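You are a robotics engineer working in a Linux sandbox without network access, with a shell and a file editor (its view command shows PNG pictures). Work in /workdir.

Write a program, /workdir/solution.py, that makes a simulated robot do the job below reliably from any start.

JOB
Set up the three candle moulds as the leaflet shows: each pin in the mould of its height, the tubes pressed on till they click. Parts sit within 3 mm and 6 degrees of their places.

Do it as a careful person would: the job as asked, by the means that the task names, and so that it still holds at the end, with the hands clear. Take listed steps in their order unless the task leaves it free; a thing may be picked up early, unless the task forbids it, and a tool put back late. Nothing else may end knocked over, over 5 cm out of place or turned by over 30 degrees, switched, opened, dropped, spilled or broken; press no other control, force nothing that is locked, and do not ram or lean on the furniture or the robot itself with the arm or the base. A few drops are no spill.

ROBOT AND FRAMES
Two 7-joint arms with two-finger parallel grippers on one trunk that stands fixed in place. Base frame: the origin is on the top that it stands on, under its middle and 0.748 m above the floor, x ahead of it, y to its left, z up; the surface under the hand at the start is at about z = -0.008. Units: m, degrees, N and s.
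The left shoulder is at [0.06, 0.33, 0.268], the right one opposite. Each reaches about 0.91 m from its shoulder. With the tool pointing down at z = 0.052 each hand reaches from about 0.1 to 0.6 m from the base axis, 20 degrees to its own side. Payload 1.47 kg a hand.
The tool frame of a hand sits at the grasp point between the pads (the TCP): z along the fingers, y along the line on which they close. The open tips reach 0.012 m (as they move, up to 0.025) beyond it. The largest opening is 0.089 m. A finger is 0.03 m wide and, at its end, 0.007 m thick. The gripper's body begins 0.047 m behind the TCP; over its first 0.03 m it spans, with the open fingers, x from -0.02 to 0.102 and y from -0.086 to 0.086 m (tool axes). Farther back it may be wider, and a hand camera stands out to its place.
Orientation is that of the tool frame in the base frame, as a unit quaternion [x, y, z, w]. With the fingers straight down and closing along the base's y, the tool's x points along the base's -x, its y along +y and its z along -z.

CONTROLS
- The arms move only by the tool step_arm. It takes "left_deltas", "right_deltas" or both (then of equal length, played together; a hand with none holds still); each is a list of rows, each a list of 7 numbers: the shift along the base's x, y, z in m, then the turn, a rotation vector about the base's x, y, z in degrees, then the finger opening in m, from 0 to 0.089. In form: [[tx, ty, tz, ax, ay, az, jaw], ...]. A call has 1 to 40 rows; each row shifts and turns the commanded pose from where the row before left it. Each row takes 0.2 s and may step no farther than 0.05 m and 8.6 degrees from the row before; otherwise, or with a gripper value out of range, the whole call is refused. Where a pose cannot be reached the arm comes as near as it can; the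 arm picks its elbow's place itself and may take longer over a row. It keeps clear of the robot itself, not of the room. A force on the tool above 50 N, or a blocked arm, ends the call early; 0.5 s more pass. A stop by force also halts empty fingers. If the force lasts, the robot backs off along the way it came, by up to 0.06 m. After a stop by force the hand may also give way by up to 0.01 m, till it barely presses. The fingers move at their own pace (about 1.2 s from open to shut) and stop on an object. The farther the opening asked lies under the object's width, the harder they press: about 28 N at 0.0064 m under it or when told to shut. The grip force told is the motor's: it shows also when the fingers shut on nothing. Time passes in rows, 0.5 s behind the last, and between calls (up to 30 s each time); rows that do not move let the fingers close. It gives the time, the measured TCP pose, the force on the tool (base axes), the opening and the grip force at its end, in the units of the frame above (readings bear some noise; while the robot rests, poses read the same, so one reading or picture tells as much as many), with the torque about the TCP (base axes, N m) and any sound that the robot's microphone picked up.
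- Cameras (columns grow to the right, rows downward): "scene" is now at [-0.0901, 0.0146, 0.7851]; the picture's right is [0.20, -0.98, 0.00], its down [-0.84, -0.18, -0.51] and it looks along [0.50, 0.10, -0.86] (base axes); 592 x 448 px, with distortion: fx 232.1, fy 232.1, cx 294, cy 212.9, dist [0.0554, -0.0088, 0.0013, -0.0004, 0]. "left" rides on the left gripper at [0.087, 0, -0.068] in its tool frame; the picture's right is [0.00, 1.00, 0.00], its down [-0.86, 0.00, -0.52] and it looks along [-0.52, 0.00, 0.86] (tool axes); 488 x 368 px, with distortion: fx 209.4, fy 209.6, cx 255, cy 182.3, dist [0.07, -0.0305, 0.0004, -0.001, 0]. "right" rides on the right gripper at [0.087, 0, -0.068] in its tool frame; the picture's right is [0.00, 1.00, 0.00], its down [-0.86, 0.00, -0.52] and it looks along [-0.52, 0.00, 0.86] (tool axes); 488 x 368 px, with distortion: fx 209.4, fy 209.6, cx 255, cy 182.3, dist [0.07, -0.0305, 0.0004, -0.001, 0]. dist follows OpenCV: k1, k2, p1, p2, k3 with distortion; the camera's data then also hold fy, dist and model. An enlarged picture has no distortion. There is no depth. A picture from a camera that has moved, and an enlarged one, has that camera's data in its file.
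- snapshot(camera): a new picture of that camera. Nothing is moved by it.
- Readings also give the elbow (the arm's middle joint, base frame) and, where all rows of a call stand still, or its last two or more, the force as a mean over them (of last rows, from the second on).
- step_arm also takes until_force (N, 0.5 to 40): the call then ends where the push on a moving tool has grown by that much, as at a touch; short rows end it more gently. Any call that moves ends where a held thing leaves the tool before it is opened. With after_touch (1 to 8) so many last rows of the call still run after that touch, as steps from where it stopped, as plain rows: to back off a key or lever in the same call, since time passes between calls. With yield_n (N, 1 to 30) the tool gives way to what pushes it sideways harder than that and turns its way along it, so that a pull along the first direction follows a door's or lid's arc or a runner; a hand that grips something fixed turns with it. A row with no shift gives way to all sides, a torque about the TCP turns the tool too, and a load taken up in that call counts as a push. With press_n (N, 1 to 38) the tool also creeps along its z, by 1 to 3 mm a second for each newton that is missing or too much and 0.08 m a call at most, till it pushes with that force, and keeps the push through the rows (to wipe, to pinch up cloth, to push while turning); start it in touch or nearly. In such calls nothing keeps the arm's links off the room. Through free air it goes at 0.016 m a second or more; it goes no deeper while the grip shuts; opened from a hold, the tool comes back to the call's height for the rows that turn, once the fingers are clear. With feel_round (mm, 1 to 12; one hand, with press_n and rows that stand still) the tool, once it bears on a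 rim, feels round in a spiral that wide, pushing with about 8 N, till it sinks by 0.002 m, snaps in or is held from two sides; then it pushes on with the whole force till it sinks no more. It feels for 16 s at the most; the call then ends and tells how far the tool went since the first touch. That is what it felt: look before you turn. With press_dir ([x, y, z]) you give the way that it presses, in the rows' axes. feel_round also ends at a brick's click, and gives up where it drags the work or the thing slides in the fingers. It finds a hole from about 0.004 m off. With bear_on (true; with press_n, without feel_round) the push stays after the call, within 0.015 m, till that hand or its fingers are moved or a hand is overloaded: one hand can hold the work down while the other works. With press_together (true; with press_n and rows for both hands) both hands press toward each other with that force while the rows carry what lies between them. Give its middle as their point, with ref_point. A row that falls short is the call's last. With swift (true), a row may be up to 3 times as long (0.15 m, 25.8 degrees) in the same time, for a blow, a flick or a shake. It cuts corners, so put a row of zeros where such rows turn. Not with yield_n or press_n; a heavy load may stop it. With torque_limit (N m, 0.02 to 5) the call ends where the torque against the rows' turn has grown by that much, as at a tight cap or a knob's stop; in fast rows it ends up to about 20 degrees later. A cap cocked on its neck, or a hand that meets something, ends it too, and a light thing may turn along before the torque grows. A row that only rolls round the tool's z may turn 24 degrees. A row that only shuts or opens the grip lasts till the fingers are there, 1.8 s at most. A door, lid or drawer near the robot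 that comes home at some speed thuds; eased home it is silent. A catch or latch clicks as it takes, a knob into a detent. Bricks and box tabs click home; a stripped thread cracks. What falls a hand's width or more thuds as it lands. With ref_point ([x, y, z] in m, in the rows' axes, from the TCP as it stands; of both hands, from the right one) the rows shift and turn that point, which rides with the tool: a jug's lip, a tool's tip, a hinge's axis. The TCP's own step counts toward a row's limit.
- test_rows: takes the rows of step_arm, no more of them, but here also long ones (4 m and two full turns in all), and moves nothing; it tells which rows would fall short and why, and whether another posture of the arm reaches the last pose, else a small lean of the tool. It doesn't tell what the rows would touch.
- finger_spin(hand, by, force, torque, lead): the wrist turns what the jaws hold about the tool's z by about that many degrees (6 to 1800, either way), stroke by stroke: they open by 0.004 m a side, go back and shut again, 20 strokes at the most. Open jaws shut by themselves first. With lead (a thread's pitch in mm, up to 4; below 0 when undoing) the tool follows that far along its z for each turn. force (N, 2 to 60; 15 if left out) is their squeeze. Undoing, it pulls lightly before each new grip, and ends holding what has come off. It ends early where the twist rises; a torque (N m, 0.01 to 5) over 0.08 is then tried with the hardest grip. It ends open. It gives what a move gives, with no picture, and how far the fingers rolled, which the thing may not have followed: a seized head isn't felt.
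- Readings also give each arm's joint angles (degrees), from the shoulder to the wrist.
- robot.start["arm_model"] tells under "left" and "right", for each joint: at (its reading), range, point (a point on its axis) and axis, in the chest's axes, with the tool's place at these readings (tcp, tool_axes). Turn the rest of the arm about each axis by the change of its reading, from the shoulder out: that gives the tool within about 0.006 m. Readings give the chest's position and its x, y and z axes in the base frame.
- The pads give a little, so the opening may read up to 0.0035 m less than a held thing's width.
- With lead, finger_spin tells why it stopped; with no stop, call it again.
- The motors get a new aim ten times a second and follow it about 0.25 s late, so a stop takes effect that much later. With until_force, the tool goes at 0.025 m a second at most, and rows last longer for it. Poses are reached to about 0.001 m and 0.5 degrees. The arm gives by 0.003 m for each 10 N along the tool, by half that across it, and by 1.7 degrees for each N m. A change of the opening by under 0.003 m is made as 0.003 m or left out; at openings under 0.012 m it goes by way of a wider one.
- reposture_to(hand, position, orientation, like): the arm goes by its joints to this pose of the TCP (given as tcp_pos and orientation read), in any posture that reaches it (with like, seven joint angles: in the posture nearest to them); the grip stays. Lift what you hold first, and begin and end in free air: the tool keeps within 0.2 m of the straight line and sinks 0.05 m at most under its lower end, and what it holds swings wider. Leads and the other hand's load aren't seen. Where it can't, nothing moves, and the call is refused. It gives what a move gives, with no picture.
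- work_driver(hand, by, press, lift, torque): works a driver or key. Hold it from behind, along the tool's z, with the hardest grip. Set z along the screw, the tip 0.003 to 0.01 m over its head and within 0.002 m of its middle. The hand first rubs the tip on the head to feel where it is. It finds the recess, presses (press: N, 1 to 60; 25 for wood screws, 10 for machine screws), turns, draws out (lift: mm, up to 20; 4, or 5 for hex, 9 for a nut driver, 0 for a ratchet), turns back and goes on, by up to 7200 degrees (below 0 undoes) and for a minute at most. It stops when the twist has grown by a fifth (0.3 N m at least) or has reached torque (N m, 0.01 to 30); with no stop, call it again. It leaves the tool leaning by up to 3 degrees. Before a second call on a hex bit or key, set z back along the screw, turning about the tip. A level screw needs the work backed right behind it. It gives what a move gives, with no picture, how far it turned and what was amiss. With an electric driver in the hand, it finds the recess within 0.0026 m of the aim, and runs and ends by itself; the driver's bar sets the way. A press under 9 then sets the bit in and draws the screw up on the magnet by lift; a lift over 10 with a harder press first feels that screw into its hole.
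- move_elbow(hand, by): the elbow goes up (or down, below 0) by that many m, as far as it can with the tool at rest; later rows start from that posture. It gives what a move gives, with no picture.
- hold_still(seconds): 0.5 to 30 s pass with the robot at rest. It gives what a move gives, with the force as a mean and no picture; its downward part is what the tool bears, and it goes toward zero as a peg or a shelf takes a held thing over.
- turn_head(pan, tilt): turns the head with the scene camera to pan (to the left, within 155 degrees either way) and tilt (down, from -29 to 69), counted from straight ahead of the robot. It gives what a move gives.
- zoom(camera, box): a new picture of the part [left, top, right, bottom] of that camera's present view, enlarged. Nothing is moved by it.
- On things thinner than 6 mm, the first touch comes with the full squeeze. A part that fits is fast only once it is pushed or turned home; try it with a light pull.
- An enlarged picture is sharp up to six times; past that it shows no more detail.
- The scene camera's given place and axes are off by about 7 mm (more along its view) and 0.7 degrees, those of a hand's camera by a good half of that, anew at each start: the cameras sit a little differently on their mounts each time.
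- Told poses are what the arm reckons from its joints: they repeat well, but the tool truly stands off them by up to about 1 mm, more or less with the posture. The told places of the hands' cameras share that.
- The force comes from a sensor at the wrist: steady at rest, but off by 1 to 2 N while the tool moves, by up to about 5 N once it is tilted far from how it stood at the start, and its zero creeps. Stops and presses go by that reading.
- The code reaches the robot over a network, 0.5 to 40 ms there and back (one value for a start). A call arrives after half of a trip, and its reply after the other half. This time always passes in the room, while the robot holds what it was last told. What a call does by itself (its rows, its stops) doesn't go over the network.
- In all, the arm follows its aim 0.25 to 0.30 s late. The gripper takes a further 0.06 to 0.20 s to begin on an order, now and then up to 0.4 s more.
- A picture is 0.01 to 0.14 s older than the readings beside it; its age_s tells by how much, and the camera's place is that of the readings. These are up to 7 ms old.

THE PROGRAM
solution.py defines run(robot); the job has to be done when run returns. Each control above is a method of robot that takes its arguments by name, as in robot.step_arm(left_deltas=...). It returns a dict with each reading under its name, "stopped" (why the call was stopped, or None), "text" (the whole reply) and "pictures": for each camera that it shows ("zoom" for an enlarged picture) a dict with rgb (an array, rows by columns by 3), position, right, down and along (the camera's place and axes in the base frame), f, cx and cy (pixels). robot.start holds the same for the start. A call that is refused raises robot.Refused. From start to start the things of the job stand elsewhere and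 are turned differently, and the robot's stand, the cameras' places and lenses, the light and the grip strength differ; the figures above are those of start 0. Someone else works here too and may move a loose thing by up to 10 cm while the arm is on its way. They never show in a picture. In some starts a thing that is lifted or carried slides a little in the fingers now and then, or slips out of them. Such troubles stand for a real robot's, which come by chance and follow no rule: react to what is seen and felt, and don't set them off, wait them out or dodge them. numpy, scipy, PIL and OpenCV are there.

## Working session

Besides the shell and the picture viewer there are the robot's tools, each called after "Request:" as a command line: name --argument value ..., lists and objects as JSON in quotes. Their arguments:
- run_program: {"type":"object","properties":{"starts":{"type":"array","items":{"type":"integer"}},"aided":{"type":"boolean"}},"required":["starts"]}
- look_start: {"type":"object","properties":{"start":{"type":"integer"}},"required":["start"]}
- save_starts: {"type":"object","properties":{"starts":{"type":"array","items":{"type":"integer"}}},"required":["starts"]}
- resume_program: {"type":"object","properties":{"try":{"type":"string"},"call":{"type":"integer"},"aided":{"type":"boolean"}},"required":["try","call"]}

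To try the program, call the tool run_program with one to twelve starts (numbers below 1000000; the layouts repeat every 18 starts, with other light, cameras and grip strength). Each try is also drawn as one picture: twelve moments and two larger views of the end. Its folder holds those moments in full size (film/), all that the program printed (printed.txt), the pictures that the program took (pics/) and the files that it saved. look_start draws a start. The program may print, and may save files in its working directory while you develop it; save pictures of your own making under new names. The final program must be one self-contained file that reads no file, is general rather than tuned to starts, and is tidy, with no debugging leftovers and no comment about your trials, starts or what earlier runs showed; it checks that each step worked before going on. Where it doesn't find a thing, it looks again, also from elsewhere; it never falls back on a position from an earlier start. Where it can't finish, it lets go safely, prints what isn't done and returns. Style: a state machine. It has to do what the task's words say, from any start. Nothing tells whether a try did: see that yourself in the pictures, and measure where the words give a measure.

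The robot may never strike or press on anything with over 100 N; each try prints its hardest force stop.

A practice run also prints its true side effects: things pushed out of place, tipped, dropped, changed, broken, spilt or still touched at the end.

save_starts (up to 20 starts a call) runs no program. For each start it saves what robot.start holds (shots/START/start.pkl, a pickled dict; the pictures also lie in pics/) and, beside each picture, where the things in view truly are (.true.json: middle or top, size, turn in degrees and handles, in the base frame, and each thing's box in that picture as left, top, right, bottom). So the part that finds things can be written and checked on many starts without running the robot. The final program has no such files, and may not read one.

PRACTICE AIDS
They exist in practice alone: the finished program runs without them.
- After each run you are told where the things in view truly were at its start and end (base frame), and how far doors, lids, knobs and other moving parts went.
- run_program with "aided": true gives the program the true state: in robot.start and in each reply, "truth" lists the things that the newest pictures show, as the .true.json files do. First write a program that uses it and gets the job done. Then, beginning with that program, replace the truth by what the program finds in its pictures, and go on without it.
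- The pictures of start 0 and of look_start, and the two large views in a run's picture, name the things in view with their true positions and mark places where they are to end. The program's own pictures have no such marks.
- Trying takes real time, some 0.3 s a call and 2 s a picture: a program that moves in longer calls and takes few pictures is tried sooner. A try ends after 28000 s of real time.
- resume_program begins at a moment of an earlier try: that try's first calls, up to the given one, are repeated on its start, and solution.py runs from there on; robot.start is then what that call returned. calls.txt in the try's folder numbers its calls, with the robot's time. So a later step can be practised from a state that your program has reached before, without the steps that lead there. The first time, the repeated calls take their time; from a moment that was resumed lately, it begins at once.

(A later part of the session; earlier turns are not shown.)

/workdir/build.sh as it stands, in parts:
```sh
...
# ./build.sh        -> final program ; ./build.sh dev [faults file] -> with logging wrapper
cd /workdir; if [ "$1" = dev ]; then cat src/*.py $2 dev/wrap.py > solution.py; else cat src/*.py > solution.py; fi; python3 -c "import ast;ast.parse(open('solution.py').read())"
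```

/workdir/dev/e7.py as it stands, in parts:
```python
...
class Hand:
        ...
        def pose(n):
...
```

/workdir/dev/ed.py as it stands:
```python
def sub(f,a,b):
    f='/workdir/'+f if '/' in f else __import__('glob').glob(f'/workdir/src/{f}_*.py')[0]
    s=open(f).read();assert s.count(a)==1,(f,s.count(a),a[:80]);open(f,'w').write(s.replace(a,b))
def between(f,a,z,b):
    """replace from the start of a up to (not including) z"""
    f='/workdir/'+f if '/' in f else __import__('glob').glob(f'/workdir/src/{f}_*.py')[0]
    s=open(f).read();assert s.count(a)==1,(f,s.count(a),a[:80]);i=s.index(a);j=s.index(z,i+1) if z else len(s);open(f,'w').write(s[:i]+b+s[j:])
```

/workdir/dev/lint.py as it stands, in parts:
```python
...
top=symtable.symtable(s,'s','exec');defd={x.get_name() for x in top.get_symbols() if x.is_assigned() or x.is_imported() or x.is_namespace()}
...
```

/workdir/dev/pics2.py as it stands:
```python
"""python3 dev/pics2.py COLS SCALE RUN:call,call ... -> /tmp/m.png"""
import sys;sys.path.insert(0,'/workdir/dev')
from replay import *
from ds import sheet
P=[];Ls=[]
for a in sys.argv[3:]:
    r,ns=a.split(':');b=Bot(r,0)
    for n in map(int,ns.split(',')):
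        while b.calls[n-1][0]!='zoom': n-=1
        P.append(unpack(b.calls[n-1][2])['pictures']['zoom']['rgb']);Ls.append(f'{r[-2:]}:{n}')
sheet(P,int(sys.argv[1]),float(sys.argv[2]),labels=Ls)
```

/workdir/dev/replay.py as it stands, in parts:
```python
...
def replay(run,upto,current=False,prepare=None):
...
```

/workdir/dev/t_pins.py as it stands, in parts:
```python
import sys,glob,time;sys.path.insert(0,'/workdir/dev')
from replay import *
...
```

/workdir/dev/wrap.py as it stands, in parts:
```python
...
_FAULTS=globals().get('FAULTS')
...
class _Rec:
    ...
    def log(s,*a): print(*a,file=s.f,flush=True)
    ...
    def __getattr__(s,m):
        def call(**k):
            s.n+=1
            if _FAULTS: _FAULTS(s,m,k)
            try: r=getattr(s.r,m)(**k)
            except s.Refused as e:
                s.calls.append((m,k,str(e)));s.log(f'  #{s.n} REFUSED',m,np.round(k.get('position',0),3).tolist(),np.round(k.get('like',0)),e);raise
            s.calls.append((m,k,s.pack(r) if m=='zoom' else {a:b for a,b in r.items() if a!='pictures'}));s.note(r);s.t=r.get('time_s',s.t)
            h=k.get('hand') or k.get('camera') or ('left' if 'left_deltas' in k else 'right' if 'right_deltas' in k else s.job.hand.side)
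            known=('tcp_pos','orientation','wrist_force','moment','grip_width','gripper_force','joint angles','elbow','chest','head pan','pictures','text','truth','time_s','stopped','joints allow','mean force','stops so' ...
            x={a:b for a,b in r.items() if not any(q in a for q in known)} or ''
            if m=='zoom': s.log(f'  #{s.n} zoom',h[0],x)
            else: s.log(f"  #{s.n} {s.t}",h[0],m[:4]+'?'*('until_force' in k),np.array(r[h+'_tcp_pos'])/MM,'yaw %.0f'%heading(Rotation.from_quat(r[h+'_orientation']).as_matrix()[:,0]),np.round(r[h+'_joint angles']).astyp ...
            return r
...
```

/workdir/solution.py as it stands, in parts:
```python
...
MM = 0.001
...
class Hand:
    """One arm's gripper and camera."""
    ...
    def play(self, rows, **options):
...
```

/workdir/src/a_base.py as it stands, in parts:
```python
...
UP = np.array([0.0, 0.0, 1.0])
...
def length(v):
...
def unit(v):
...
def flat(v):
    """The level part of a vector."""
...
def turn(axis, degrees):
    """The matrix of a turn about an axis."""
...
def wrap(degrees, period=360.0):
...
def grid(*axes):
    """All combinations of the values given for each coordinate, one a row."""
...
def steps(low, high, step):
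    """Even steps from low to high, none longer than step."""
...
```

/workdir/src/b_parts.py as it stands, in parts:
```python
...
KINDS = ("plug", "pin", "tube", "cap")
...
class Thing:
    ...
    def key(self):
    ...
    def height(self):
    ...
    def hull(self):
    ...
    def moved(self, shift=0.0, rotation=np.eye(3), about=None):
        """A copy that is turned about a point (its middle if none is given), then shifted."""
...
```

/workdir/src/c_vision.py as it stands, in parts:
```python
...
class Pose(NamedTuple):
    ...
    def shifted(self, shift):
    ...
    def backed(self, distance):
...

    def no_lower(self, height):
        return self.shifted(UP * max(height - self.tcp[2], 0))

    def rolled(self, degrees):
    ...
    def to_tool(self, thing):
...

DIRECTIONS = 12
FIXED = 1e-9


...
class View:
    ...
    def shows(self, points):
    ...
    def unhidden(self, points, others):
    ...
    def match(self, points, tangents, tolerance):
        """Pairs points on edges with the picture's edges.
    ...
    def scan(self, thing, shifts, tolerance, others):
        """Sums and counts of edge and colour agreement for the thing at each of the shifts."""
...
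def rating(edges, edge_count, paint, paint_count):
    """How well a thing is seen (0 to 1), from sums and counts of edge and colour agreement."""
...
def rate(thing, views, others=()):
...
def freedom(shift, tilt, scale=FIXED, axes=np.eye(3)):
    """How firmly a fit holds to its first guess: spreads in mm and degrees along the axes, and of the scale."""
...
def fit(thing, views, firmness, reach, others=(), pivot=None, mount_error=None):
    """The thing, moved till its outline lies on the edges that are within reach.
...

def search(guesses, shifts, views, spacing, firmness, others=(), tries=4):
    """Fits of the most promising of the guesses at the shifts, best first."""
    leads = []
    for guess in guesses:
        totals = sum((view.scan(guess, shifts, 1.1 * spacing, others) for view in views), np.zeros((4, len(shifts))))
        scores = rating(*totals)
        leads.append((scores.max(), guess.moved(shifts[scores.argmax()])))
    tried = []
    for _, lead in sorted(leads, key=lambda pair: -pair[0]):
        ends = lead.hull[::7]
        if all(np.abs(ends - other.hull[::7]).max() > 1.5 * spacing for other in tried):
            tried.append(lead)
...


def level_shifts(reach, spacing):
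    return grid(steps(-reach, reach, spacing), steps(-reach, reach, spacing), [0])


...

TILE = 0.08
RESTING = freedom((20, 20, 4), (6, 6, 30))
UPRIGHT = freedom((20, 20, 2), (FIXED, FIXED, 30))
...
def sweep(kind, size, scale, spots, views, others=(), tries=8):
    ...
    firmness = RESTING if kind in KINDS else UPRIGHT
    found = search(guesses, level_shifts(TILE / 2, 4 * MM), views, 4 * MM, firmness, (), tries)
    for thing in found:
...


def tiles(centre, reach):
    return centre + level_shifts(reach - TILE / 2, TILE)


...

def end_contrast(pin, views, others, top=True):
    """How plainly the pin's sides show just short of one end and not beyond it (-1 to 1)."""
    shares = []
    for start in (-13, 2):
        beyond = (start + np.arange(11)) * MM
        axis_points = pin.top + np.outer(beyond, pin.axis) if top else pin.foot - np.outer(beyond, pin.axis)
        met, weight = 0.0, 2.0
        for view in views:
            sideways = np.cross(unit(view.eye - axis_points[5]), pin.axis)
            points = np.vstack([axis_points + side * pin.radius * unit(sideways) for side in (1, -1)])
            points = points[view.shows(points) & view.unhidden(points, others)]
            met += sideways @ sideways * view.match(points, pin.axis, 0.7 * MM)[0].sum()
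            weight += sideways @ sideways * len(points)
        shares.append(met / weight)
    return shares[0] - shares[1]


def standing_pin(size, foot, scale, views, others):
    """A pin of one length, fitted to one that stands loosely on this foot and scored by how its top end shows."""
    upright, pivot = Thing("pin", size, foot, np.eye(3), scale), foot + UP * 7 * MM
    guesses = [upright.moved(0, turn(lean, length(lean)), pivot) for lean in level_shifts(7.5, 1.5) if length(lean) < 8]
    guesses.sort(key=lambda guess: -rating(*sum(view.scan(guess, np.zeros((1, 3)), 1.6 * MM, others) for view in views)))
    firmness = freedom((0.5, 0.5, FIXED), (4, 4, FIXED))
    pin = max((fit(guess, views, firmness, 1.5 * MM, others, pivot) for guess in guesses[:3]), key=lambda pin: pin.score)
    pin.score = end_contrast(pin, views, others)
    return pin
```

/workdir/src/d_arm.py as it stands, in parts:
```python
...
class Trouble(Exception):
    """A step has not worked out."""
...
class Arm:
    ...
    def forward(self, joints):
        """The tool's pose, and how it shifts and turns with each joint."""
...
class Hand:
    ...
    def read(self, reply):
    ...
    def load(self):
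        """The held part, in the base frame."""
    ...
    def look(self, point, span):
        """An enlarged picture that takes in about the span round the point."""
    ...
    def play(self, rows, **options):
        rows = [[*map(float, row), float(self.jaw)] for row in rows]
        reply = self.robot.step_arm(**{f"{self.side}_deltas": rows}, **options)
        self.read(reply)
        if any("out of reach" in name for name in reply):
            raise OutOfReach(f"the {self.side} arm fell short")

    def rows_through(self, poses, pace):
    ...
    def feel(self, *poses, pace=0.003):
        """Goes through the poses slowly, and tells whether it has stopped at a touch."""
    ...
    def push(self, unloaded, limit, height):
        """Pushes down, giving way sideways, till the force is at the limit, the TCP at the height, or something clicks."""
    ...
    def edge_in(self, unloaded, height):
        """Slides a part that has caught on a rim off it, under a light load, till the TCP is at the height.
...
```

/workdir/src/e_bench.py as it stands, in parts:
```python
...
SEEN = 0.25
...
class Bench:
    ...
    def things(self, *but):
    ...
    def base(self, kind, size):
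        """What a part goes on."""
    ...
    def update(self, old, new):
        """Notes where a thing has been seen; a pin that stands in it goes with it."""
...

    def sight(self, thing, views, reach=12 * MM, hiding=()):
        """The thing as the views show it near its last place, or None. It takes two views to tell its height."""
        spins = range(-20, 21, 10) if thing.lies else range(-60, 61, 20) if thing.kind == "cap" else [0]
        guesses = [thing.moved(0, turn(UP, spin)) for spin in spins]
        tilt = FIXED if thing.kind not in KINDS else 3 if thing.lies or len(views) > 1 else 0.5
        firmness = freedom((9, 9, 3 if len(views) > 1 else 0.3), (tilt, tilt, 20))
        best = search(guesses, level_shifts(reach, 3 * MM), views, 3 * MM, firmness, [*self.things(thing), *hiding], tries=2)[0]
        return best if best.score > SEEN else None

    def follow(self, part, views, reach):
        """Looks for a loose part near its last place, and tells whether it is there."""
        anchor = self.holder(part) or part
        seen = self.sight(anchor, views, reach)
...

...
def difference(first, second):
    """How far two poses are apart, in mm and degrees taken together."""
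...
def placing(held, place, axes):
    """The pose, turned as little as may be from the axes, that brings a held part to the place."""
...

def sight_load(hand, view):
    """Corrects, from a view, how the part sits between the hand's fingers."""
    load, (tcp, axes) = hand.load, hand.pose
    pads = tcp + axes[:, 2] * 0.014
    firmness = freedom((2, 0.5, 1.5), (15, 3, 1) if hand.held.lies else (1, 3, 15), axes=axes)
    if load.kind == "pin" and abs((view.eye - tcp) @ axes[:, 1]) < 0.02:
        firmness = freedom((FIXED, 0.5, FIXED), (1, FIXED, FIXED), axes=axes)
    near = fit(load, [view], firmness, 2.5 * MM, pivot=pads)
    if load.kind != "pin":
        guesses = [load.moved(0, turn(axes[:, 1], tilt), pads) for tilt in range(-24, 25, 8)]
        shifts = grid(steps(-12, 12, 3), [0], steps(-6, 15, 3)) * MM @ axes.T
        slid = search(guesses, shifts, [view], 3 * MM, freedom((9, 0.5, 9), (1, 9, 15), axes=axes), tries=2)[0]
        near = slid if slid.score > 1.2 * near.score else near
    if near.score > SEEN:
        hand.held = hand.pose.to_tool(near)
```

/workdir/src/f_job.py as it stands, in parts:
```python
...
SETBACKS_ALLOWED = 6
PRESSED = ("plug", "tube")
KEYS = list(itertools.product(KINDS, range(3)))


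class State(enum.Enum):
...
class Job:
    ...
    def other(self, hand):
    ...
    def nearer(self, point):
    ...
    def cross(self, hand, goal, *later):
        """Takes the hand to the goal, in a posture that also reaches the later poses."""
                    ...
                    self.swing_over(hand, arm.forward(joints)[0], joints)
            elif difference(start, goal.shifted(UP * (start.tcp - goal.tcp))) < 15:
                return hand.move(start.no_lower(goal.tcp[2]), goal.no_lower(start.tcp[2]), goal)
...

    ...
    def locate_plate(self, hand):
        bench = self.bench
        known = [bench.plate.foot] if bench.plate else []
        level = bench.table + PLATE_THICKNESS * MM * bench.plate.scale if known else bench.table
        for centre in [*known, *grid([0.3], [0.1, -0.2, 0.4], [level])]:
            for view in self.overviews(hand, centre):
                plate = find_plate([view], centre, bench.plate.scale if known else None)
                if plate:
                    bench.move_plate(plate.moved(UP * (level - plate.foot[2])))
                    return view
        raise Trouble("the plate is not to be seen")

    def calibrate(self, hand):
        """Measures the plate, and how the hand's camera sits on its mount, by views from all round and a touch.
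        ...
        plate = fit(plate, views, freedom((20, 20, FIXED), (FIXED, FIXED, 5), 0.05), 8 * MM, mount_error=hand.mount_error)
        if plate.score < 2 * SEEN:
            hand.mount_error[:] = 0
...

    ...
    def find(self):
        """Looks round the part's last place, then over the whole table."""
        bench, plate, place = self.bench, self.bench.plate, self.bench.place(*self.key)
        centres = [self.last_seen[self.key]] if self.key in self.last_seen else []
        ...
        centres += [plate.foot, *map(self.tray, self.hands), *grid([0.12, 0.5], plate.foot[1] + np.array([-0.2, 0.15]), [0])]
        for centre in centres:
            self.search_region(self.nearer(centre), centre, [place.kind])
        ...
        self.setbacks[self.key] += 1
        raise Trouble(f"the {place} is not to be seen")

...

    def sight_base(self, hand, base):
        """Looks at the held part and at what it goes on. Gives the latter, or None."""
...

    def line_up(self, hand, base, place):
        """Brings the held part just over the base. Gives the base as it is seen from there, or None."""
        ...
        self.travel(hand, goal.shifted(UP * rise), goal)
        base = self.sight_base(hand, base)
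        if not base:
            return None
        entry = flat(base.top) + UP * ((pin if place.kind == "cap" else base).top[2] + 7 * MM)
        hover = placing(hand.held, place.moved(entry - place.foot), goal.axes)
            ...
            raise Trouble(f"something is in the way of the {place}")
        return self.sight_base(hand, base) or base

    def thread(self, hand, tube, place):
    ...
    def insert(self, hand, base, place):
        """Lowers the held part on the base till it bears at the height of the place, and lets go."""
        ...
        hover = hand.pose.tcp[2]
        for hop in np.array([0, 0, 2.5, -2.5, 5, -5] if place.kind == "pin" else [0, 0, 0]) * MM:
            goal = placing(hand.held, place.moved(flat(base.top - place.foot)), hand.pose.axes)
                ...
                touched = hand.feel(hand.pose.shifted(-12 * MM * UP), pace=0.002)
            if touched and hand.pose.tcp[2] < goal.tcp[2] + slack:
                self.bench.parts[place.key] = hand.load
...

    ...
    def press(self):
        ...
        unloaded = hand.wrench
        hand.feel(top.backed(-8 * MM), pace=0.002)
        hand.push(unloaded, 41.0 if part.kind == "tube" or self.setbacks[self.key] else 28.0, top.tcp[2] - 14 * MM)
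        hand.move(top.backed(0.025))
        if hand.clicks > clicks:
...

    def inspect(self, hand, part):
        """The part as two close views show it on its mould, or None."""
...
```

```bash
cd /workdir && grep -h END runs/022*/log.txt | sed 's/  */ /g; s/\[ /[/g'; dev/L 022_start75 8 16 150; echo; dev/L 022_start75 193 217 150 | grep -v "sight\|File\|^ [a-z]* *[=(]" | head -24; echo; dev/L 022_start73 172 186 150 | grep -v "sight.*stand"
```

```text
END plug0[0 1]z0t0 plug1[0 0]z0t0 plug2[0 1]z0t0 pin0[0 1]z0t0 pin1[0 0]z0t0 pin2[0 1]z0t0 tube0[0 1]z0t180 tube1[0 0]z0t0 tube2[0 1]z0t0 cap0[0 1]z-0t0y0 cap1[0 0]z-0t0y0 cap2[1 0]z-0t0y-1
END plug0[-1 0]z-0t0 plug1[-1 -1]z-0t0 plug2[-1 0]z-0t0 pin0[-1 0]z-0t0 pin1[-1 -1]z-0t0 pin2[-1 0]z-0t0 tube0[-1 0]z-0t180 tube1[-1 -1]z-0t0 tube2[-1 0]z-0t0 cap0[-1 0]z-0t0y2 cap1[-1 -1]z-0t0y1 cap2[-1 0]z-0t0y0
END plug0[0 0]z0t0 plug1[1 1]z0t0 plug2[1 0]z0t0 pin0[0 0]z0t0 pin1[0 0]z0t0 pin2[1 0]z0t0 tube0[0 0]z0t180 tube1[1 1]z0t0 tube2[1 0]z0t0 cap0[-1 0]z1t0y0 cap1[1 1]z0t0y0 cap2[1 0]z1t0y0
 #9 20.4 l repo [253.6 100.2 159.7] yaw -50 [47 -29 2 156 1 53 -1] F [0.2 0.2 0.0] w 0.0/20 
 #11 24.0 l repo [215.4 67.8 200.3] yaw 80 [59 -32 0 150 0 61 140] F [0.2 -0.1 -0.4] w 0.0/21 
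 #13 26.0 l repo [224.8 135.3 71.5] yaw 41 [48 -26 2 171 1 35 90] F [0.1 -0.3 0.0] w 0.0/20 
 #14 30.5 l step? [224.4 134.6 37.5] yaw 41 F [-0.5 0.1 0.4] w 0.0/20 TOUCH 
 #15 31.4 l step [223.9 135. 77.1] yaw 41 F [0.1 0.0 0.3] w 0.0/20 
 #16 33.4 l step [223.9 134.9 77. ] yaw 41 F [-0.3 0.0 0.2] w 88.3/0 

 #193 339.1 l step [252.4 45.2 79.9] yaw 165 F [0.1 -0.5 -0.3] w 13.2/0 
== VERIFY ('plug' 2) t 339.1 cpu 38
 #194 340.5 l step [252.6 45.1 79.9] yaw 165 F [-0.2 -0.7 -0.2] w 50.4/0 
 #195 341.9 l repo [252.4 44.1 81.3] yaw -165 [52 -8 4 154 1 35 -110] F [-0.1 0.2 -0.2] w 50.4/0 
 #197 344.8 l repo [253. 44.4 81.6] yaw -65 [54 -8 2 153 0 35 -9] F [-0.2 -0.2 -0.4] w 50.4/0 
== PICK ('pin' 0) t 344.8 cpu 39
 grasp cost 0.85 spare 20
 #199 347.9 l repo [279.2 17.5 258.1] yaw 25 [52 -22 2 135 1 62 79] F [0.0 -0.3 -0.4] w 50.4/0 
 #200 350.0 l repo [370.7 -113.2 470.6] yaw 31 [54 -22 1 135 3 0 78] F [0.9 0.4 -0.4] w 50.4/0 
 #201 353.9 l repo [353.1 -54.4 333.1] yaw 31 [52 -22 4 135 160 0 -78] F [0.4 -0.1 -0.9] w 50.4/0 
 #202 355.9 l repo [248.2 175.7 252.3] yaw 34 [56 -22 -1 135 165 -62 -85] F [0.1 -0.2 -0.5] w 50.4/0 
 #203 358.0 l repo [253.7 313.4 180.5] yaw -10 [66 -33 -42 148 155 -61 -148] F [0.2 0.0 -0.5] w 50.4/0 
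 #204 358.9 l step [253.2 313.8 180.3] yaw -10 F [0.3 -0.1 -0.5] w 60.4/0 
 grasp cost 0.85 spare 20
 #206 365.5 l repo [256. 314.5 165.7] yaw -90 [61 -28 -41 148 158 -56 126] F [0.5 -0.2 -0.3] w 60.4/0 
 #207 366.5 l step [255.8 313.9 115.2] yaw -90 F [0.3 -0.2 -0.3] w 60.4/0 
 pin small pin [254.4 315.5 33.1] tilt 3.0 sc 0.62 err [1.4 1.5 -0.9] ttilt 2
 pin large pin [254. 315.9 47.9] tilt 2.7 sc 0.16 err [-9. -64.1 -1.1] ttilt 3
 grasp cost 0.94 spare 20
 #209 369.1 l repo [255.4 314.8 115.2] yaw -120 [70 -25 -51 153 153 -47 101] F [0.2 -0.1 -0.3] w 60.4/0 
 #210 370.4 l step [255.4 314.8 115.1] yaw -120 F [0.3 -0.1 -0.2] w 24.4/0 
 #211 374.2 l step? [256.4 313.7 70. ] yaw -120 F [0.2 -0.3 -0.6] w 24.4/0 
 #212 375.5 l step [256.4 313.7 70. ] yaw -120 F [0.2 -0.4 -0.6] w 4.0/26 
 #213 376.9 l step [255.8 314. 100.5] yaw -120 F [0.0 -0.3 -0.7] w 4.0/26 

 #172 276.8 l step? [285.6 300.2 73.7] yaw -60 F [0.2 -0.1 -0.1] w 24.1/0 
 #173 278.1 l step [285.6 300.2 73.6] yaw -60 F [0.3 -0.1 0.0] w 4.0/25 
 #174 279.2 l step [285.3 300.3 104.1] yaw -60 F [0.2 0.0 -0.3] w 4.0/25 
== MOUNT ('pin' 0) t 279.2 cpu 38
 #175 280.1 l step [285.3 299.6 128.5] yaw -60 F [0.1 0.0 -0.2] w 4.0/25 
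 #176 282.3 l repo [344.2 71.4 130.2] yaw -60 [42 -8 0 143 0 45 -18] F [0.2 0.2 -0.2] w 4.0/25 
 load small pin [344.6 71.6 92.8] tilt 0.6 sc 0.33 err [0.6 -0.4 -0.2] ttilt 0 in tool [-0.1 -1. 70.4] [0.1 0.7]
 sight small plug [344.5 70.6 19.7] tilt 1.1 sc 0.62 err [-0.5 -0.4 0.7] ttilt 0 moved [0.2 -0.2 0.1]
 #178 284.9 l step? [344.7 69.6 107.9] yaw -60 F [0.2 0.1 -0.2] w 4.0/25 
 load small pin [344.7 69.6 70.5] tilt 0.0 sc 0.33 err [0.7 -0.4 0.5] ttilt 1 in tool [-0.1 -1. 70.4] [0.1 0.7]
 sight small plug [344.2 70.7 19.8] tilt 1.2 sc 0.64 err [-0.8 -0.3 0.8] ttilt 0 moved [-0.2 0. 0.1]
 #180 287.1 l step? [344.6 70.7 97.4] yaw -60 F [0.9 0.4 -0.7] w 4.0/25 TOUCH 
 #181 288.1 l step [344.7 70.7 108.4] yaw -60 F [0.5 -0.1 -0.3] w 4.0/25 
 load small pin [344.7 70.7 71. ] tilt 0.0 sc 0.33 err [0.7 -0.3 -0. ] ttilt 1 in tool [-0.1 -1. 70.4] [0.1 0.7]
 sight small plug [344.5 70.5 19.9] tilt 1.2 sc 0.65 err [-0.5 -0.5 0.9] ttilt 0 moved [0.3 -0.1 0.1]
 #183 290.2 l step? [345. 70.3 97.5] yaw -60 F [0.6 0.2 -0.1] w 4.0/26 TOUCH 
 #184 291.2 l step [344.5 69.9 108.1] yaw -60 F [0.0 -0.1 -0.3] w 4.0/25 
 load small pin [344.5 69.9 70.7] tilt 0.0 sc 0.33 err [0.5 -0.1 0.7] ttilt 1 in tool [-0.1 -1. 70.4] [0.1 0.7]
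 sight small plug [344.5 70.6 20. ] tilt 1.3 sc 0.67 err [-0.5 -0.4 1. ] ttilt 0 moved [0. 0.1 0.1]
 #186 293.3 l step? [345.8 68.2 100. ] yaw -60 F [0.4 0.4 0.0] w 4.0/26 TOUCH 
```

```bash
cd /workdir && cat > dev/q2.py <<'E'
import sys,re,glob,numpy as np
kind=sys.argv[1]
for f in sorted(sum((glob.glob(f'/workdir/runs/{r}*/log.txt') for r in sys.argv[2:]),[])):
    blk=re.split(r'\n== ',open(f).read())
    for b in blk:
        if not b.startswith(f"MOUNT ('{kind}'") or 'TOUCH' not in b: continue
        o=[];on=False;z0=None
        for l in b.split('\n'):
            m=re.search(r'#(\d+) [\d.]+ \w (\S+) \[([^]]*)\].* F \[([^]]*)\]',l)
            if 'release' in l: o.append('R'+l.split()[1]);break
            if not m: continue
            p=np.array(m[3].split(),float);F=eval(m[4])
            if 'TOUCH' in l:
                if z0 is None: z0=p;o.append('#'+m[1])
                o.append('T(%.1f %.1f %.1f)'%tuple(p-z0) if z0 is not p else 'T')
            elif z0 is not None and p[2]<z0[2]+2: o.append('%.1f:%.0f'%(p[2]-z0[2],F[2]))
        print(f.split('/')[-2][-2:],b[len(kind)+10:len(kind)+12],*o)
E
python3 dev/q2.py pin 016_start55 016_start58 022; python3 dev/q2.py cap 022;python3 dev/q2.py plug 022 | tr '\n' ';';python3 dev/q2.py tube 022 | tr '\n' ';'; python3 dev/errs.py 022 | sed 's/  */ /g'
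```

```text
55  0 #171 T R1.4
55  1 #193 T R1.9
55  2 #215 T R0.8
58  0 #142 T R0.2
58  2 #182 T R-0.6
58  1 #239 T R2.7
62  0 #182 T T(-0.5 0.3 -10.7) R-0.7
62  1 #208 T R-0.3
62  2 #239 T R-1.2
73  0 #180 T T(0.4 -0.4 0.1) T(1.2 -2.5 2.6) T(-1.1 1.5 1.1) T(3.1 -4.1 2.7) T(-0.9 3.9 2.8)
73  1 #221 T R0.2
73  2 #244 T R-0.2
73  0 #268 T R0.4
74  0 #190 T R-0.9
74  1 #213 T R-0.2
74  2 #244 T T(0.9 0.1 -0.5) T(1.3 2.9 0.8) T(-0.2 -2.3 0.8) T(0.6 5.2 0.8) T(-2.6 -4.6 0.6)
74  2 #302 T R3.2
62  0 #401 T -1.1:-1 -2.2:-1 -3.2:-1 -5.5:-0 -5.4:-1 T(-1.1 -0.3 -6.6) R-0.3
62  1 #433 T R0.1
62  2 #459 T R0.0
73  0 #420 T R-0.1
73  1 #447 T -1.1:-0 -2.5:0 -3.6:-1 -4.8:-1 -5.0:-0 T(0.6 -0.4 -6.8) R-0.0
73  2 #498 T R-0.4
74  1 #521 T -0.1:3 -0.1:3 -0.3:4 -2.7:0 -3.5:1 -4.8:0 -4.7:0 T(-0.7 -0.3 -7.1) R-0.6
74  2 #559 T R-0.3
74  0 #586 T -0.3:3 -2.5:1 -3.6:1 -4.8:1 -4.8:1 T(-0.1 -0.2 -7.4) R-0.7
62  0 #73 T R2.2;62  1 #107 T R2.7;62  2 #145 T R2.0;73  1 #73 T R0.9;73  0 #107 T R2.4;73  2 #143 T R2.7;74  0 #74 T R2.3;74  1 #109 T R2.3;74  2 #145 T R2.1;75  1 #102 T R2.6;75  0 #140 T R2.0;75  2 #179 T R2.6;62  0 #278 T R1.2;62  1 #310 T R1.1;62  2 #359 T R0.7;73  1 #292 T R1.7;73  2 #322 T R1.2;73  0 #373 T R1.7;74  0 #341 T 0.0:3 -1.7:0 -1.9:2 -3.2:0 -4.6:0 -4.4:0 T(-2.8 0.0 -12.1) R0.7;74  1 #380 T R0.7;74  2 #428 T -0.1:2 -0.1:3 -0.1:3 -0.1:3 -0.1:3 -0.2:3 -0.3:3 -0.3:4 -0.3:4 -0.2:4 -0.2:4 -0.2:4 -0.4:3 -0.4:3 -0.3:4 -0.3:4 -0.3:4 -0.3:4 -0.4:4 -0.4:4 -0.3:4 -0.3:4 -0.3:4 -0.4:4 -1.1:0 -11.9:2 T(-1.6 -0.6 -0.3) -0.4:3 -0.3:3 -0.3:3 -0.5:3 -0.4:3 -0.5:3 -0.5:3 -0.8:3 -0.8:4 -0.8:4 -0.3:4 -0.5:3 -0.6:1 -0.6:3 -0.6:3 -0.6:3 -0.6:3 -2.6:0 -2.8:3 -2.8:3 -3.7:1 -4.9:1 -4.8:1 T(-6.1 1.2 -12.2) R0.6;start62 plugl[-0.9 0.2 -1. ]±0.7 pinl[ 0.8 -0.1 -0.8]±2.2 tubel[-0.4 -0.1 -1. ]±1.6 tuber[-0.7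 -0.2 -0.2]±0.3 capr[-1.1 0.1 -0.2]±0.6
start73 plugl[-0.1 -0.2 -0.3]±2.0 pinl[0.3 0.1 0.2]±1.7 tuber[-0.1 -0.6 0.4]±0.9 tubel[ 0.1 -0.6 0.5]±0.4 capr[-1.1 -0. -0.9]±1.1
start74 plugl[-1.1 0.3 -1.4]±0.9 pinl[ 0.9 0.1 -0.8]±3.9 tubel[-0.7 0.1 -0.5]±0.5 tuber[-1.2 1.3 -0.1]±0.1 capr[-0.4 -0. -0.5]±1.9
start75 plugl[-0.6 0.2 -0.6]±1.3
```

```bash
cd /workdir && dev/L 022_start74 410 429 175 | grep -v "repo\|grasp"; dev/L 022_start74 453 458 175; echo; dev/L 022_start74 229 245 170 | grep "pin\|plug\|TOUCH"
```

```text
 #412 652.7 l step [331. 41.2 234.4] yaw -0 F [-0.4 0.4 0.9] w 64.7/0 
 #413 653.7 r hold [330.1 -71.9 141.4] yaw -90 F [-0.6 -0.4 0.0] w 44.4/28 
 load large tube [330.5 -40.4 153.9] tilt 45.0 sc 0.79 err [-0.5 -0.4 -0.1] ttilt 45 in tool [7.5 0.1 13.2] [-57.3 -0.7]
 #415 654.7 l step [332.1 14. 208.9] yaw -1 F [-0.8 0.6 0.8] w 64.7/0 
 #416 655.7 r hold [330.1 -72. 141.4] yaw -90 F [-0.7 -0.3 0.0] w 44.4/27 
 load large tube [330.3 -40.7 153.8] tilt 45.0 sc 0.78 err [-0.7 -0.7 -0.2] ttilt 45 in tool [7.6 0.1 13.2] [-57.3 -0.6]
 #418 658.9 l step? [330.3 -11.2 183.6] yaw -1 F [-0.6 0.3 1.0] w 64.7/0 
 #419 660.7 l step [330.9 -10.5 183.6] yaw -1 F [-0.8 0.6 1.5] w 44.4/27 
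 release 118.4 high
 #420 662.0 r step [330.1 -72. 141.4] yaw -90 F [-0.6 -0.3 0.5] w 60.3/0 
 #421 663.4 r step [329.9 -136.2 205.7] yaw -90 F [-0.4 -0.2 0.7] w 60.3/0 
 #422 664.4 l hold [330.9 -10.6 183.4] yaw -1 F [-0.4 0.5 1.2] w 44.4/27 
== MOUNT ('tube' 2) t 664.4 cpu 59
 load large tube [431.6 44.4 169.3] tilt 0.3 sc 0.78 err [-0.4 0.4 -0.7] ttilt 0 in tool [0.6 -0.4 81. ] [-0.3 0.2]
 sight large plug [432.8 42.3 12.5] tilt 0.2 sc 0.58 err [0.8 0.3 1.5] ttilt 0 moved [-0.1 -0.1 0. ]
 #426 673.7 l step? [432.1 41.7 111.1] yaw 0 F [-0.3 0.6 0.0] w 44.4/27 
 load large tube [432.2 41.7 68.8] tilt 0.3 sc 0.81 err [-0.8 -0.3 -0.2] ttilt 0 in tool [0.5 -0.2 81. ] [-0.2 0.1]
 sight large plug [438.2 40.8 12.5] tilt 0.2 sc 0.31 err [6.2 -1.2 1.5] ttilt 0 moved [5.4 -1.5 0. ]
 #428 676.4 l step? [438.3 40.3 102.3] yaw 0 F [-0.4 0.8 0.9] w 44.4/27 TOUCH 
 #429 677.4 l step [437.8 40.7 102.2] yaw 0 F [-0.3 1.1 2.5] w 44.4/28 
 #453 699.4 l step [434.5 42.6 101.2] yaw 0 F [-0.3 0.7 0.0] w 44.4/27 
 #454 701.1 l step? [434.3 42.2 90.4] yaw 0 F [-1.1 0.9 2.1] w 44.4/26 
 #455 702.3 l step [435.1 42.5 110.3] yaw 0 F [-0.2 0.5 -0.2] w 44.4/27 
 load large tube [434.3 42.6 67.5] tilt 2.2 sc 0.80 err [-0.7 -0.4 -0.5] ttilt 2 in tool [-1.9 0. 81.5] [2. -0.1]
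 sight large plug [437.7 40. 12.5] tilt 0.2 sc 0.32 err [5.7 -2. 1.5] ttilt 0 moved [-0.4 -0.8 0. ]
 #457 704.7 l step? [436.7 39.7 102. ] yaw 0 F [-0.3 0.7 0.4] w 44.4/28 TOUCH 
 #458 705.6 l step [436.8 39.5 101.9] yaw 0 F [-0.7 0.9 3.1] w 44.4/28 

 pin large pin [252.9 379.5 40.7] tilt 3.1 sc 0.84 err [-0.1 -0.5 -1.3] ttilt 3
== MOUNT ('pin' 2) t 395.5 cpu 46
 load large pin [429.4 44. 98.6] tilt 0.3 sc 0.72 err [0.4 1. -1.4] ttilt 2 in tool [-0.2 -0. 97.4] [0.2 0. ]
 sight large plug [432.3 42.1 11.7] tilt 0.2 sc 0.58 err [0.3 0.1 0.7] ttilt 0 moved [-0. -0.2 0.1]
 load large pin [431.2 42.7 75.9] tilt 0.2 sc 0.27 err [-1.8 1.7 -1.1] ttilt 2 in tool [-0.2 -1.6 97.4] [0.2 0.1]
 sight large plug [432. 42.5 11.8] tilt 0.2 sc 0.59 err [-0. 0.5 0.8] ttilt 0 moved [-0.4 0.4 0.1]
 #244 413.6 l step? [433.6 41.7 117. ] yaw 75 F [-0.4 1.0 0.9] w 3.5/25 TOUCH 
```

```bash
cd /workdir && python3 dev/pics2.py 3 1 022_start74:425,427,456,241,243,246
```

```text
(no output)
```

View /tmp/m.png

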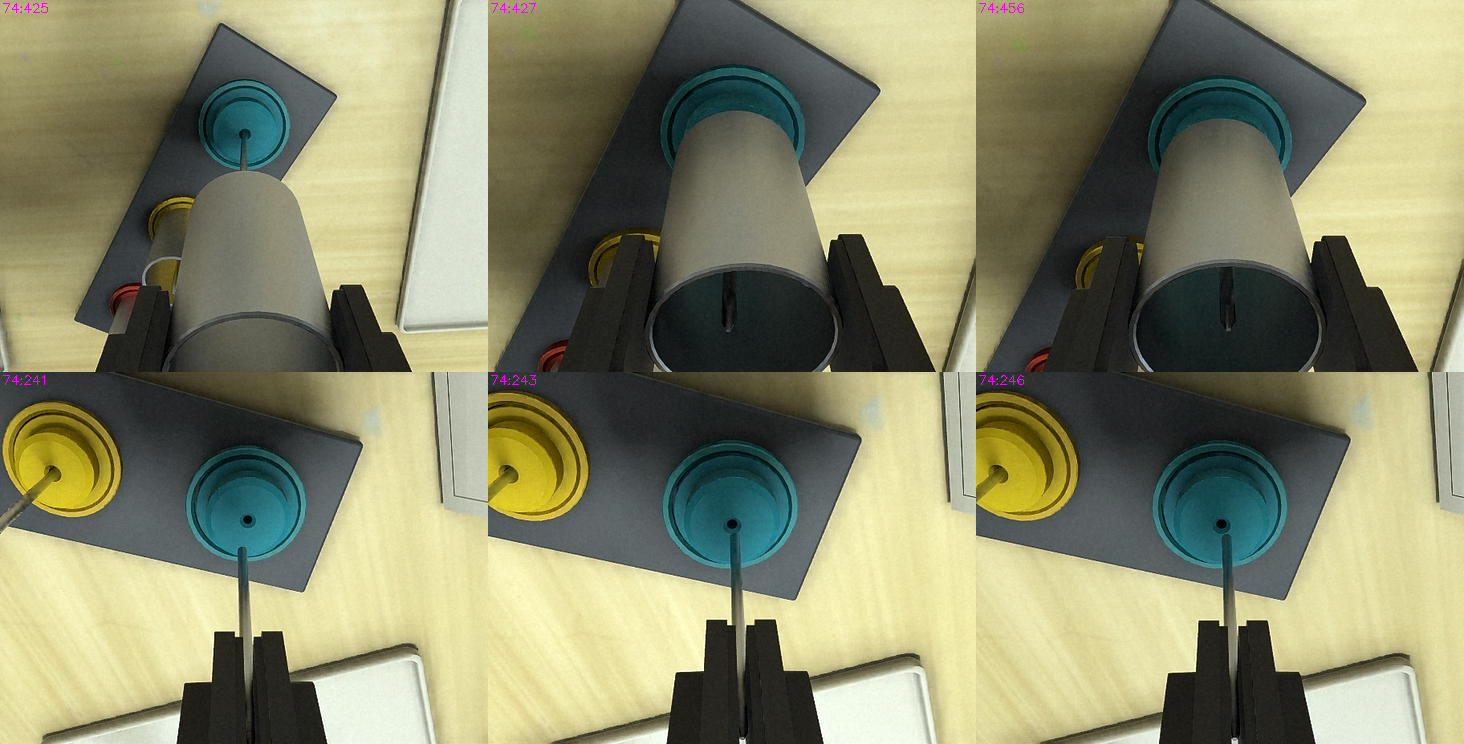

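```bash
cd /workdir && cat src/*.py > solution.py; cat >> solution.py <<'E'

def run(robot):
    np.set_printoptions(precision=1,suppress=True,linewidth=200)
    robot.start['pictures']=robot.snapshot(camera='left')['pictures']
    h=Hand(robot,'left');h.jaw=0.0
    for i in range(9):
        h.play([[0,0,-.0012,0,0,0],np.zeros(6)])
        x=[x for x in robot.snapshot(camera='left')['truth'] if 'short wick pin'==x['name']][0]
        print(h.pose.tcp/MM,h.wrench[0],x['foot_top_z'][0],x['tilt'])
        if h.wrench[0][2]>20: break
E
```

```text
(no output)
```

Request:
resume_program --try "022_start73" --call 180 --aided true

```text
start 73: the program ran to its end; ended at 296 s after 19 calls; force stops 0; side effects: cm pin0 is still touched; picture: runs/023_start73/film.png
truly, at the start (base frame, m): mould plate middle [0.258, 0.038, 0.007], turned -159.0 degrees; small mould plug middle [0.397, 0.36, 0.013], turned -95.0 degrees; small centring cap middle [0.269, -0.299, 0.01], turned -94.0 degrees; medium mould plug middle [0.39, 0.282, 0.013], turned -95.0 degrees; medium centring cap middle [0.274, -0.216, 0.01], turned -94.0 degrees; large mould plug middle [0.405, 0.438, 0.013], turned -95.0 degrees; large centring cap middle [0.279, -0.134, 0.01], turned -94.0 degrees; small mould tube middle [0.383, -0.281, 0.02], turned -44.0 degrees; medium mould tube middle [0.375, -0.14, 0.035], turned -94.0 degrees; large mould tube middle [0.37, -0.222, 0.043], turned -94.0 degrees; leaflet middle [0.597, 0.11, 0.131], turned -93.0 degrees; yellow t-shirt middle [0.555, -0.33, 0.033], its own corners (two of the hem, then the upper outer ends) [[0.456, -0.353, 0.002], [0.547, -0.364, 0.0], [0.617, -0.407, 0.003], [0.529, -0.232, 0.0]], the middle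 of its top edge [0.652, -0.297, 0.009], 23% lying open; tube tray middle [0.322, -0.219, 0.005], turned -94.0 degrees
truly, at the end (base frame, m): mould plate middle [0.258, 0.038, 0.007], turned -159.0 degrees; small mould plug middle [0.345, 0.071, 0.019], turned -95.0 degrees; short wick pin middle [0.345, 0.071, 0.049], turned -100.0 degrees; small centring cap middle [0.269, -0.299, 0.01], turned -94.0 degrees; medium mould plug middle [0.259, 0.038, 0.019], turned -96.0 degrees; medium centring cap middle [0.274, -0.216, 0.01], turned -94.0 degrees; large mould plug middle [0.173, 0.005, 0.019], turned 144.0 degrees; large centring cap middle [0.279, -0.134, 0.01], turned -94.0 degrees; small mould tube middle [0.383, -0.281, 0.02], turned -44.0 degrees; medium mould tube middle [0.375, -0.14, 0.035], turned -94.0 degrees; large mould tube middle [0.37, -0.222, 0.043], turned -94.0 degrees; leaflet middle [0.597, 0.11, 0.131], turned -93.0 degrees; tube tray middle [0.322, -0.219, 0.005], turned -94.0 degrees; plug tray middle [0.352, 0.365, 0.009], turned -96.0 degrees; yellow t-shirt middle [0.555, -0.33, 0.033], its own corners (two of the hem, then the upper outer ends) [[0.456, -0.353, 0.002], [0.547, -0.364, 0.0], [0.617, -0.407, 0.003], [0.529, -0.232, 0.0]], the middle of its top edge [0.652, -0.297, 0.009], 23% lying open
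truly, parts that move: iron heat dial turns from 0 (shut) to 270 (open) degrees: 0 at the start, 0 to 0 on the way, 0 at the end
[344.8  70.6  96.9] [ 2.2  0.4 -1.1] 0.026 0
[344.8  70.6  96.1] [1.  0.6 0.4] 0.025 0
[345.2  70.7  94.7] [0.8 0.4 0.2] 0.024 0
[345.   70.7  93.1] [1.1 0.3 0.6] 0.022 0
[344.8  70.7  92.1] [0.8 0.2 0.1] 0.021 0
[344.7  70.8  90.7] [1.2 0.  0.5] 0.02 0
[344.8  70.7  89.8] [0.8 0.1 0.4] 0.019 0
[344.6  70.8  88.1] [1.3 0.1 0.7] 0.017 0
[344.7  71.   87. ] [ 1.1 -0.1  0.1] 0.016 0
```

```bash
cd /workdir && cat > /tmp/a.py <<'E'
import sys;sys.path.insert(0,'/workdir/dev')
from replay import *
run=sys.argv[1]
def prep(G):
    f=G['fit'];G['print']=lambda *a:0
    def g(t,views,*a,**k):
        r=f(t,views,*a,**k)
        if len(views)>=7: print(run,[round(G['rate'](r,[v]),2) for v in views])
        return r
    G['fit']=g
replay(run,48,prepare=prep)
E
export OMP_NUM_THREADS=1 OPENBLAS_NUM_THREADS=1; echo 022_start75 022_start73 022_start62 016_start58 | xargs -n1 -P2 python3 /tmp/a.py
```

```text
022_start75 [0.85, 0.84, 0.74, 0.83, 0.0, 0.0, 0.0]
022_start73 [0.82, 0.81, 0.78, 0.8, 0.78, 0.79, 0.85]
022_start73 [0.78, 0.81, 0.74, 0.78, 0.83, 0.81, 0.78]
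022_start62 [0.82, 0.8, 0.8, 0.81, 0.8, 0.82, 0.85]
022_start62 [0.82, 0.8, 0.76, 0.81, 0.82, 0.8, 0.8]
016_start58 [0.82, 0.81, 0.75, 0.75, 0.84, 0.81, 0.84]
```

```bash
cd /workdir && python3 - <<'E'
import sys;sys.path.insert(0,'dev')
from ed import *
sub('c','FIXED = 1e-9','FIXED = 1e-4')
between('c','def search(guesses','def level_shifts','''def end_contrast(pin, views, others, top=True):
    """How plainly the pin's sides show just short of one end and not beyond it (-1 to 1)."""
    shares = []
    for start in (-13, 2):
        beyond = (start + np.arange(11)) * MM
        axis_points = pin.top + np.outer(beyond, pin.axis) if top else pin.foot - np.outer(beyond, pin.axis)
        met, weight = 0.0, 2.0
        for view in views:
            sideways = np.cross(unit(view.eye - axis_points[5]), pin.axis)
            points = np.vstack([axis_points + side * pin.radius * unit(sideways) for side in (1, -1)])
            points = points[view.shows(points) & view.unhidden(points, others)]
            met += sideways @ sideways * view.match(points, pin.axis, 0.7 * MM)[0].sum()
            weight += sideways @ sideways * len(points)
        shares.append(met / weight)
    return shares[0] - shares[1]


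def centred(pin, views, others):
    """A lying pin, slid along itself to where both its ends show best, and scored by the worse one."""
    slid = [pin.moved(pin.axis * by) for by in steps(-18 * MM, 18 * MM, 2 * MM)]
    contrasts = np.array([[end_contrast(other, views, others, top) for top in (False, True)] for other in slid])
    best = contrasts.sum(1).argmax()
    slid[best].score = min(*contrasts[best], pin.score)
    return slid[best]


def promise(guess, shifts, views, tolerance, others):
    """How well the guess roughly goes with the views at each of the shifts."""
    return rating(*sum(view.scan(guess, shifts, tolerance, others) for view in views))


def search(guesses, shifts, views, spacing, firmness, others=(), tries=4):
    """Fits of the most promising of the guesses at the shifts, best first."""
    leads, hiding = [], others if np.abs(shifts).max() < TILE / 2 else ()
    for guess in guesses:
        scores = promise(guess, shifts, views, 1.1 * spacing, hiding)
        if guess.kind == "pin":  # Other straight edges run on beyond a pin's ends.
            for way in (-1, 1):
                scores -= 0.4 * promise(guess.moved(way * guess.height * guess.axis), shifts, views, 1.1 * spacing, ())
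        leads.append((scores.max(), guess.moved(shifts[scores.argmax()])))
    tried = []
    for _, lead in sorted(leads, key=lambda pair: -pair[0]):
        ends = lead.hull[::7]
        if all(np.abs(ends - other.hull[::7]).max() > 1.5 * spacing for other in tried):
            tried.append(lead)
        if len(tried) == tries * (4 if lead.kind == "pin" else 1):
            break
    fits = [fit(lead, views, firmness, spacing, others) for lead in tried]
    fits = [centred(thing, views, others) if thing.kind == "pin" else thing for thing in fits]
    return sorted(fits, key=lambda thing: -thing.score)


''')
s=open('src/c_vision.py').read();i=s.rindex('def end_contrast');j=s.index('def standing_pin');open('src/c_vision.py','w').write(s[:i]+s[j:])
between('c','    found = search(guesses, level_shifts(TILE / 2','def tiles','''    return search(guesses, level_shifts(TILE / 2, 4 * MM), views, 4 * MM, firmness, others, tries)


''')
sub('c','TILE = 0.08\n','')
sub('c','DIRECTIONS = 12\n','DIRECTIONS = 12\nTILE = 0.08\n')
sub('c','-rating(*sum(view.scan(guess, np.zeros((1, 3)), 1.6 * MM, others) for view in views)))','-promise(guess, np.zeros((1, 3)), views, 1.6 * MM, others))')
# bench
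between('e','    def sight(self, thing, views','    def follow','''    def sight(self, thing, views, reach=12 * MM, hiding=()):
        """The thing as the views show it near its last place, or None. It takes two views to tell its height."""
        spins = range(-20, 21, 10) if thing.lies else range(-60, 61, 20) if thing.kind == "cap" else [0]
        guesses = [thing.moved(0, turn(UP, spin)) for spin in spins]
        spacing = min(reach, 3 * MM)
        shift = 9 if reach > spacing else reach / MM
        tilt = FIXED if thing.kind not in KINDS else 3 if thing.lies or len(views) > 1 else 0.5
        firmness = freedom((shift, shift, 3 if len(views) > 1 else 0.3), (tilt, tilt, 20))
        best = search(guesses, level_shifts(reach, spacing), views, spacing, firmness, [*self.things(thing), *hiding], 2)[0]
        return best if best.score > SEEN else None

''')
between('e','def sight_load(',None,'''def sight_load(hand, view):
    """Corrects, from a view, how the part sits between the hand's fingers. A pin is too thin for that."""
    load, (tcp, axes) = hand.load, hand.pose
    if load.kind == "pin":
        return
    pads = tcp + axes[:, 2] * 0.014
    firmness = freedom((2, 0.5, 1.5), (15, 3, 1) if hand.held.lies else (1, 3, 15), axes=axes)
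    near = fit(load, [view], firmness, 2.5 * MM, pivot=pads)
    guesses = [load.moved(0, turn(axes[:, 1], tilt), pads) for tilt in range(-24, 25, 8)]
    shifts = grid(steps(-12, 12, 3), [0], steps(-6, 15, 3)) * MM @ axes.T
    slid = search(guesses, shifts, [view], 3 * MM, freedom((9, 0.5, 9), (1, 9, 15), axes=axes), tries=2)[0]
    best = slid if slid.score > 1.2 * near.score else near
    if best.score > SEEN:
        hand.held = hand.pose.to_tool(best)
''')
sub('d','''        reply = self.robot.step_arm(**{f"{self.side}_deltas": rows}, **options)
''','''        try:
            reply = self.robot.step_arm(**{f"{self.side}_deltas": rows}, **options)
        except self.robot.Refused as refusal:
            raise Trouble(f"a move of the {self.side} hand was refused") from refusal
''')
# job
sub('f','if plate.score < 2 * SEEN:','if min(rate(plate, [view]) for view in views) < 2 * SEEN:')
between('f','    def sight_base(self, hand, base):','    def line_up','''    def sight_base(self, hand, base, reach=MM):
        """Looks at the held part and at what it goes on, which it may hide. Gives the latter, or None if it is gone."""
        bench = self.bench
        view = hand.look((hand.load.middle + base.top) / 2, 0.09 + 0.5 * length(hand.load.top - base.top))
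        sight_load(hand, view)
        seen = bench.sight(base, [view], reach, [hand.load])
        if seen:
            bench.update(base, seen)
            return seen
        return base if rate(bench.plate, [view], [*bench.things(), hand.load]) > 1.6 * SEEN and reach == MM else None

''')
sub('f','''        base = self.sight_base(hand, base)
        if not base:
            return None
        entry''','''        base = self.sight_base(hand, base, 12 * MM)
        if not base:
            return None
        entry''')
sub('f','        return self.sight_base(hand, base) or base\n','        return self.sight_base(hand, base)\n')
between('f','        for hop in np.array([0, 0, 2.5','            if touched and hand.pose','''        for hop in PIN_HOPS if place.kind == "pin" else np.zeros((3, 2)):
            goal = placing(hand.held, place.moved(flat(base.top - place.foot)), hand.pose.axes)
            goal, unloaded = goal.shifted(flat(goal.axes[:, :2] @ hop)), hand.wrench
            below = goal.tcp[2] - 6 * MM
            touched = hand.feel(goal.no_lower(hover), goal.at_height(below), pace=0.002)
            if hand.pose.tcp[2] > goal.tcp[2] + slack:
                entered = max(hand.pose.tcp[2] - 4 * MM, goal.tcp[2] + slack - MM)
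                if place.kind == "pin":
                    hand.push(unloaded, 7.0, entered)
                else:
                    hand.edge_in(unloaded, entered)
                touched = hand.feel(hand.pose.at_height(below), pace=0.002)
''')
sub('f','PRESSED = ("plug", "tube")\n','PRESSED = ("plug", "tube")\nPIN_HOPS = np.array([(0, 0), (2.5, 0), (-2.5, 0), (0, 2), (0, -2), (5, 0), (-5, 0), (7.5, 0), (-7.5, 0)]) * MM\n')
sub('c','''    def no_lower(self, height):
        return self.shifted(UP * max(height - self.tcp[2], 0))
''','''    def at_height(self, height):
        return self.shifted(UP * (height - self.tcp[2]))

    def no_lower(self, height):
        return self.at_height(max(height, self.tcp[2]))
''')
sub('f','difference(start, goal.shifted(UP * (start.tcp - goal.tcp))) < 15','difference(start, goal.at_height(start.tcp[2])) < 15')
sub('f','''        hand.feel(top.backed(-8 * MM), pace=0.002)
        hand.push(unloaded, 41.0 if part.kind == "tube" or self.setbacks[self.key] else 28.0, top.tcp[2] - 14 * MM)
''','''        if hand.feel(top.backed(-8 * MM), pace=0.002) and hand.pose.tcp[2] < top.tcp[2] + 6 * MM:
            hand.push(unloaded, 41.0 if part.kind == "tube" or self.setbacks[self.key] else 28.0, top.tcp[2] - 14 * MM)
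''')
between('f','        bench, plate, place = self.bench, self.bench.plate','        for centre in centres:','''        bench = self.bench
        centres = [self.last_seen[self.key]] if self.key in self.last_seen else []
        if centres and length(flat(centres[0] - bench.place(*self.key).foot)) < 0.04:
            self.locate_plate(self.nearer(bench.plate.foot))
            place = bench.place(*self.key)
            seen = self.inspect(self.nearer(place.foot), place)
            if seen:
                bench.parts[self.key] = seen
                return State.CHOOSE
        plate = bench.plate.foot
        centres += [plate, *map(self.tray, self.hands), *grid([0.12, 0.5], plate[1] + np.array([-0.2, 0.15]), [0])]
''')
sub('f','''raise Trouble(f"the {place} is not to be seen")''','''raise Trouble(f"the {bench.place(*self.key)} is not to be seen")''')
sub('dev/wrap.py','''            if _FAULTS: _FAULTS(s,m,k)
            try: r=getattr(s.r,m)(**k)''','''            try: r=(_FAULTS and _FAULTS(s,m,k)) or getattr(s.r,m)(**k)''')
E
cat > dev/f_drop.py <<'E'

_RNG=None;_DONE=set();DROP_KINDS=('plug','pin','tube','cap')
def FAULTS(R,m,k):
    global _RNG
    if _RNG is None: _RNG=np.random.default_rng(int(R.start['left_tcp_pos'][0]*1e4+R.start['pictures']['left']['f']*100))
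    j=R.job
    if m!='reposture_to' or R.state!='MOUNT' or k['hand']!=j.hand.side or not j.hand.held or j.key[0] in _DONE or j.key[0] not in DROP_KINDS: return
    h=j.hand
    if length(flat(h.pose.tcp-k['position']))<.1 or length(flat(j.bench.place(*j.key).foot-k['position']))>.03 or k['position'][2]>.24: return
    _DONE.add(j.key[0]);f=_RNG.uniform(.25,.85);q=h.joints*(1-f)+f*np.radians(k['like']);p=h.arm.forward(q)[0]
    R.r.reposture_to(hand=h.side,position=p.tcp.tolist(),like=np.degrees(q).tolist(),orientation=Rotation.from_matrix(p.axes).as_quat().tolist())
    R.r.step_arm(**{h.side+'_deltas':[[0]*6+[h.width+.012]]})
    R.log('FAULT drop',j.key,p.tcp/MM)
    return R.r.step_arm(**{h.side+'_deltas':[[0]*6+[h.jaw]]})
E
python3 dev/lint.py; ./build.sh dev dev/f_drop.py
```

```text
attrs never read set()
unknown attrs set()
long lines [638] total 1731
```

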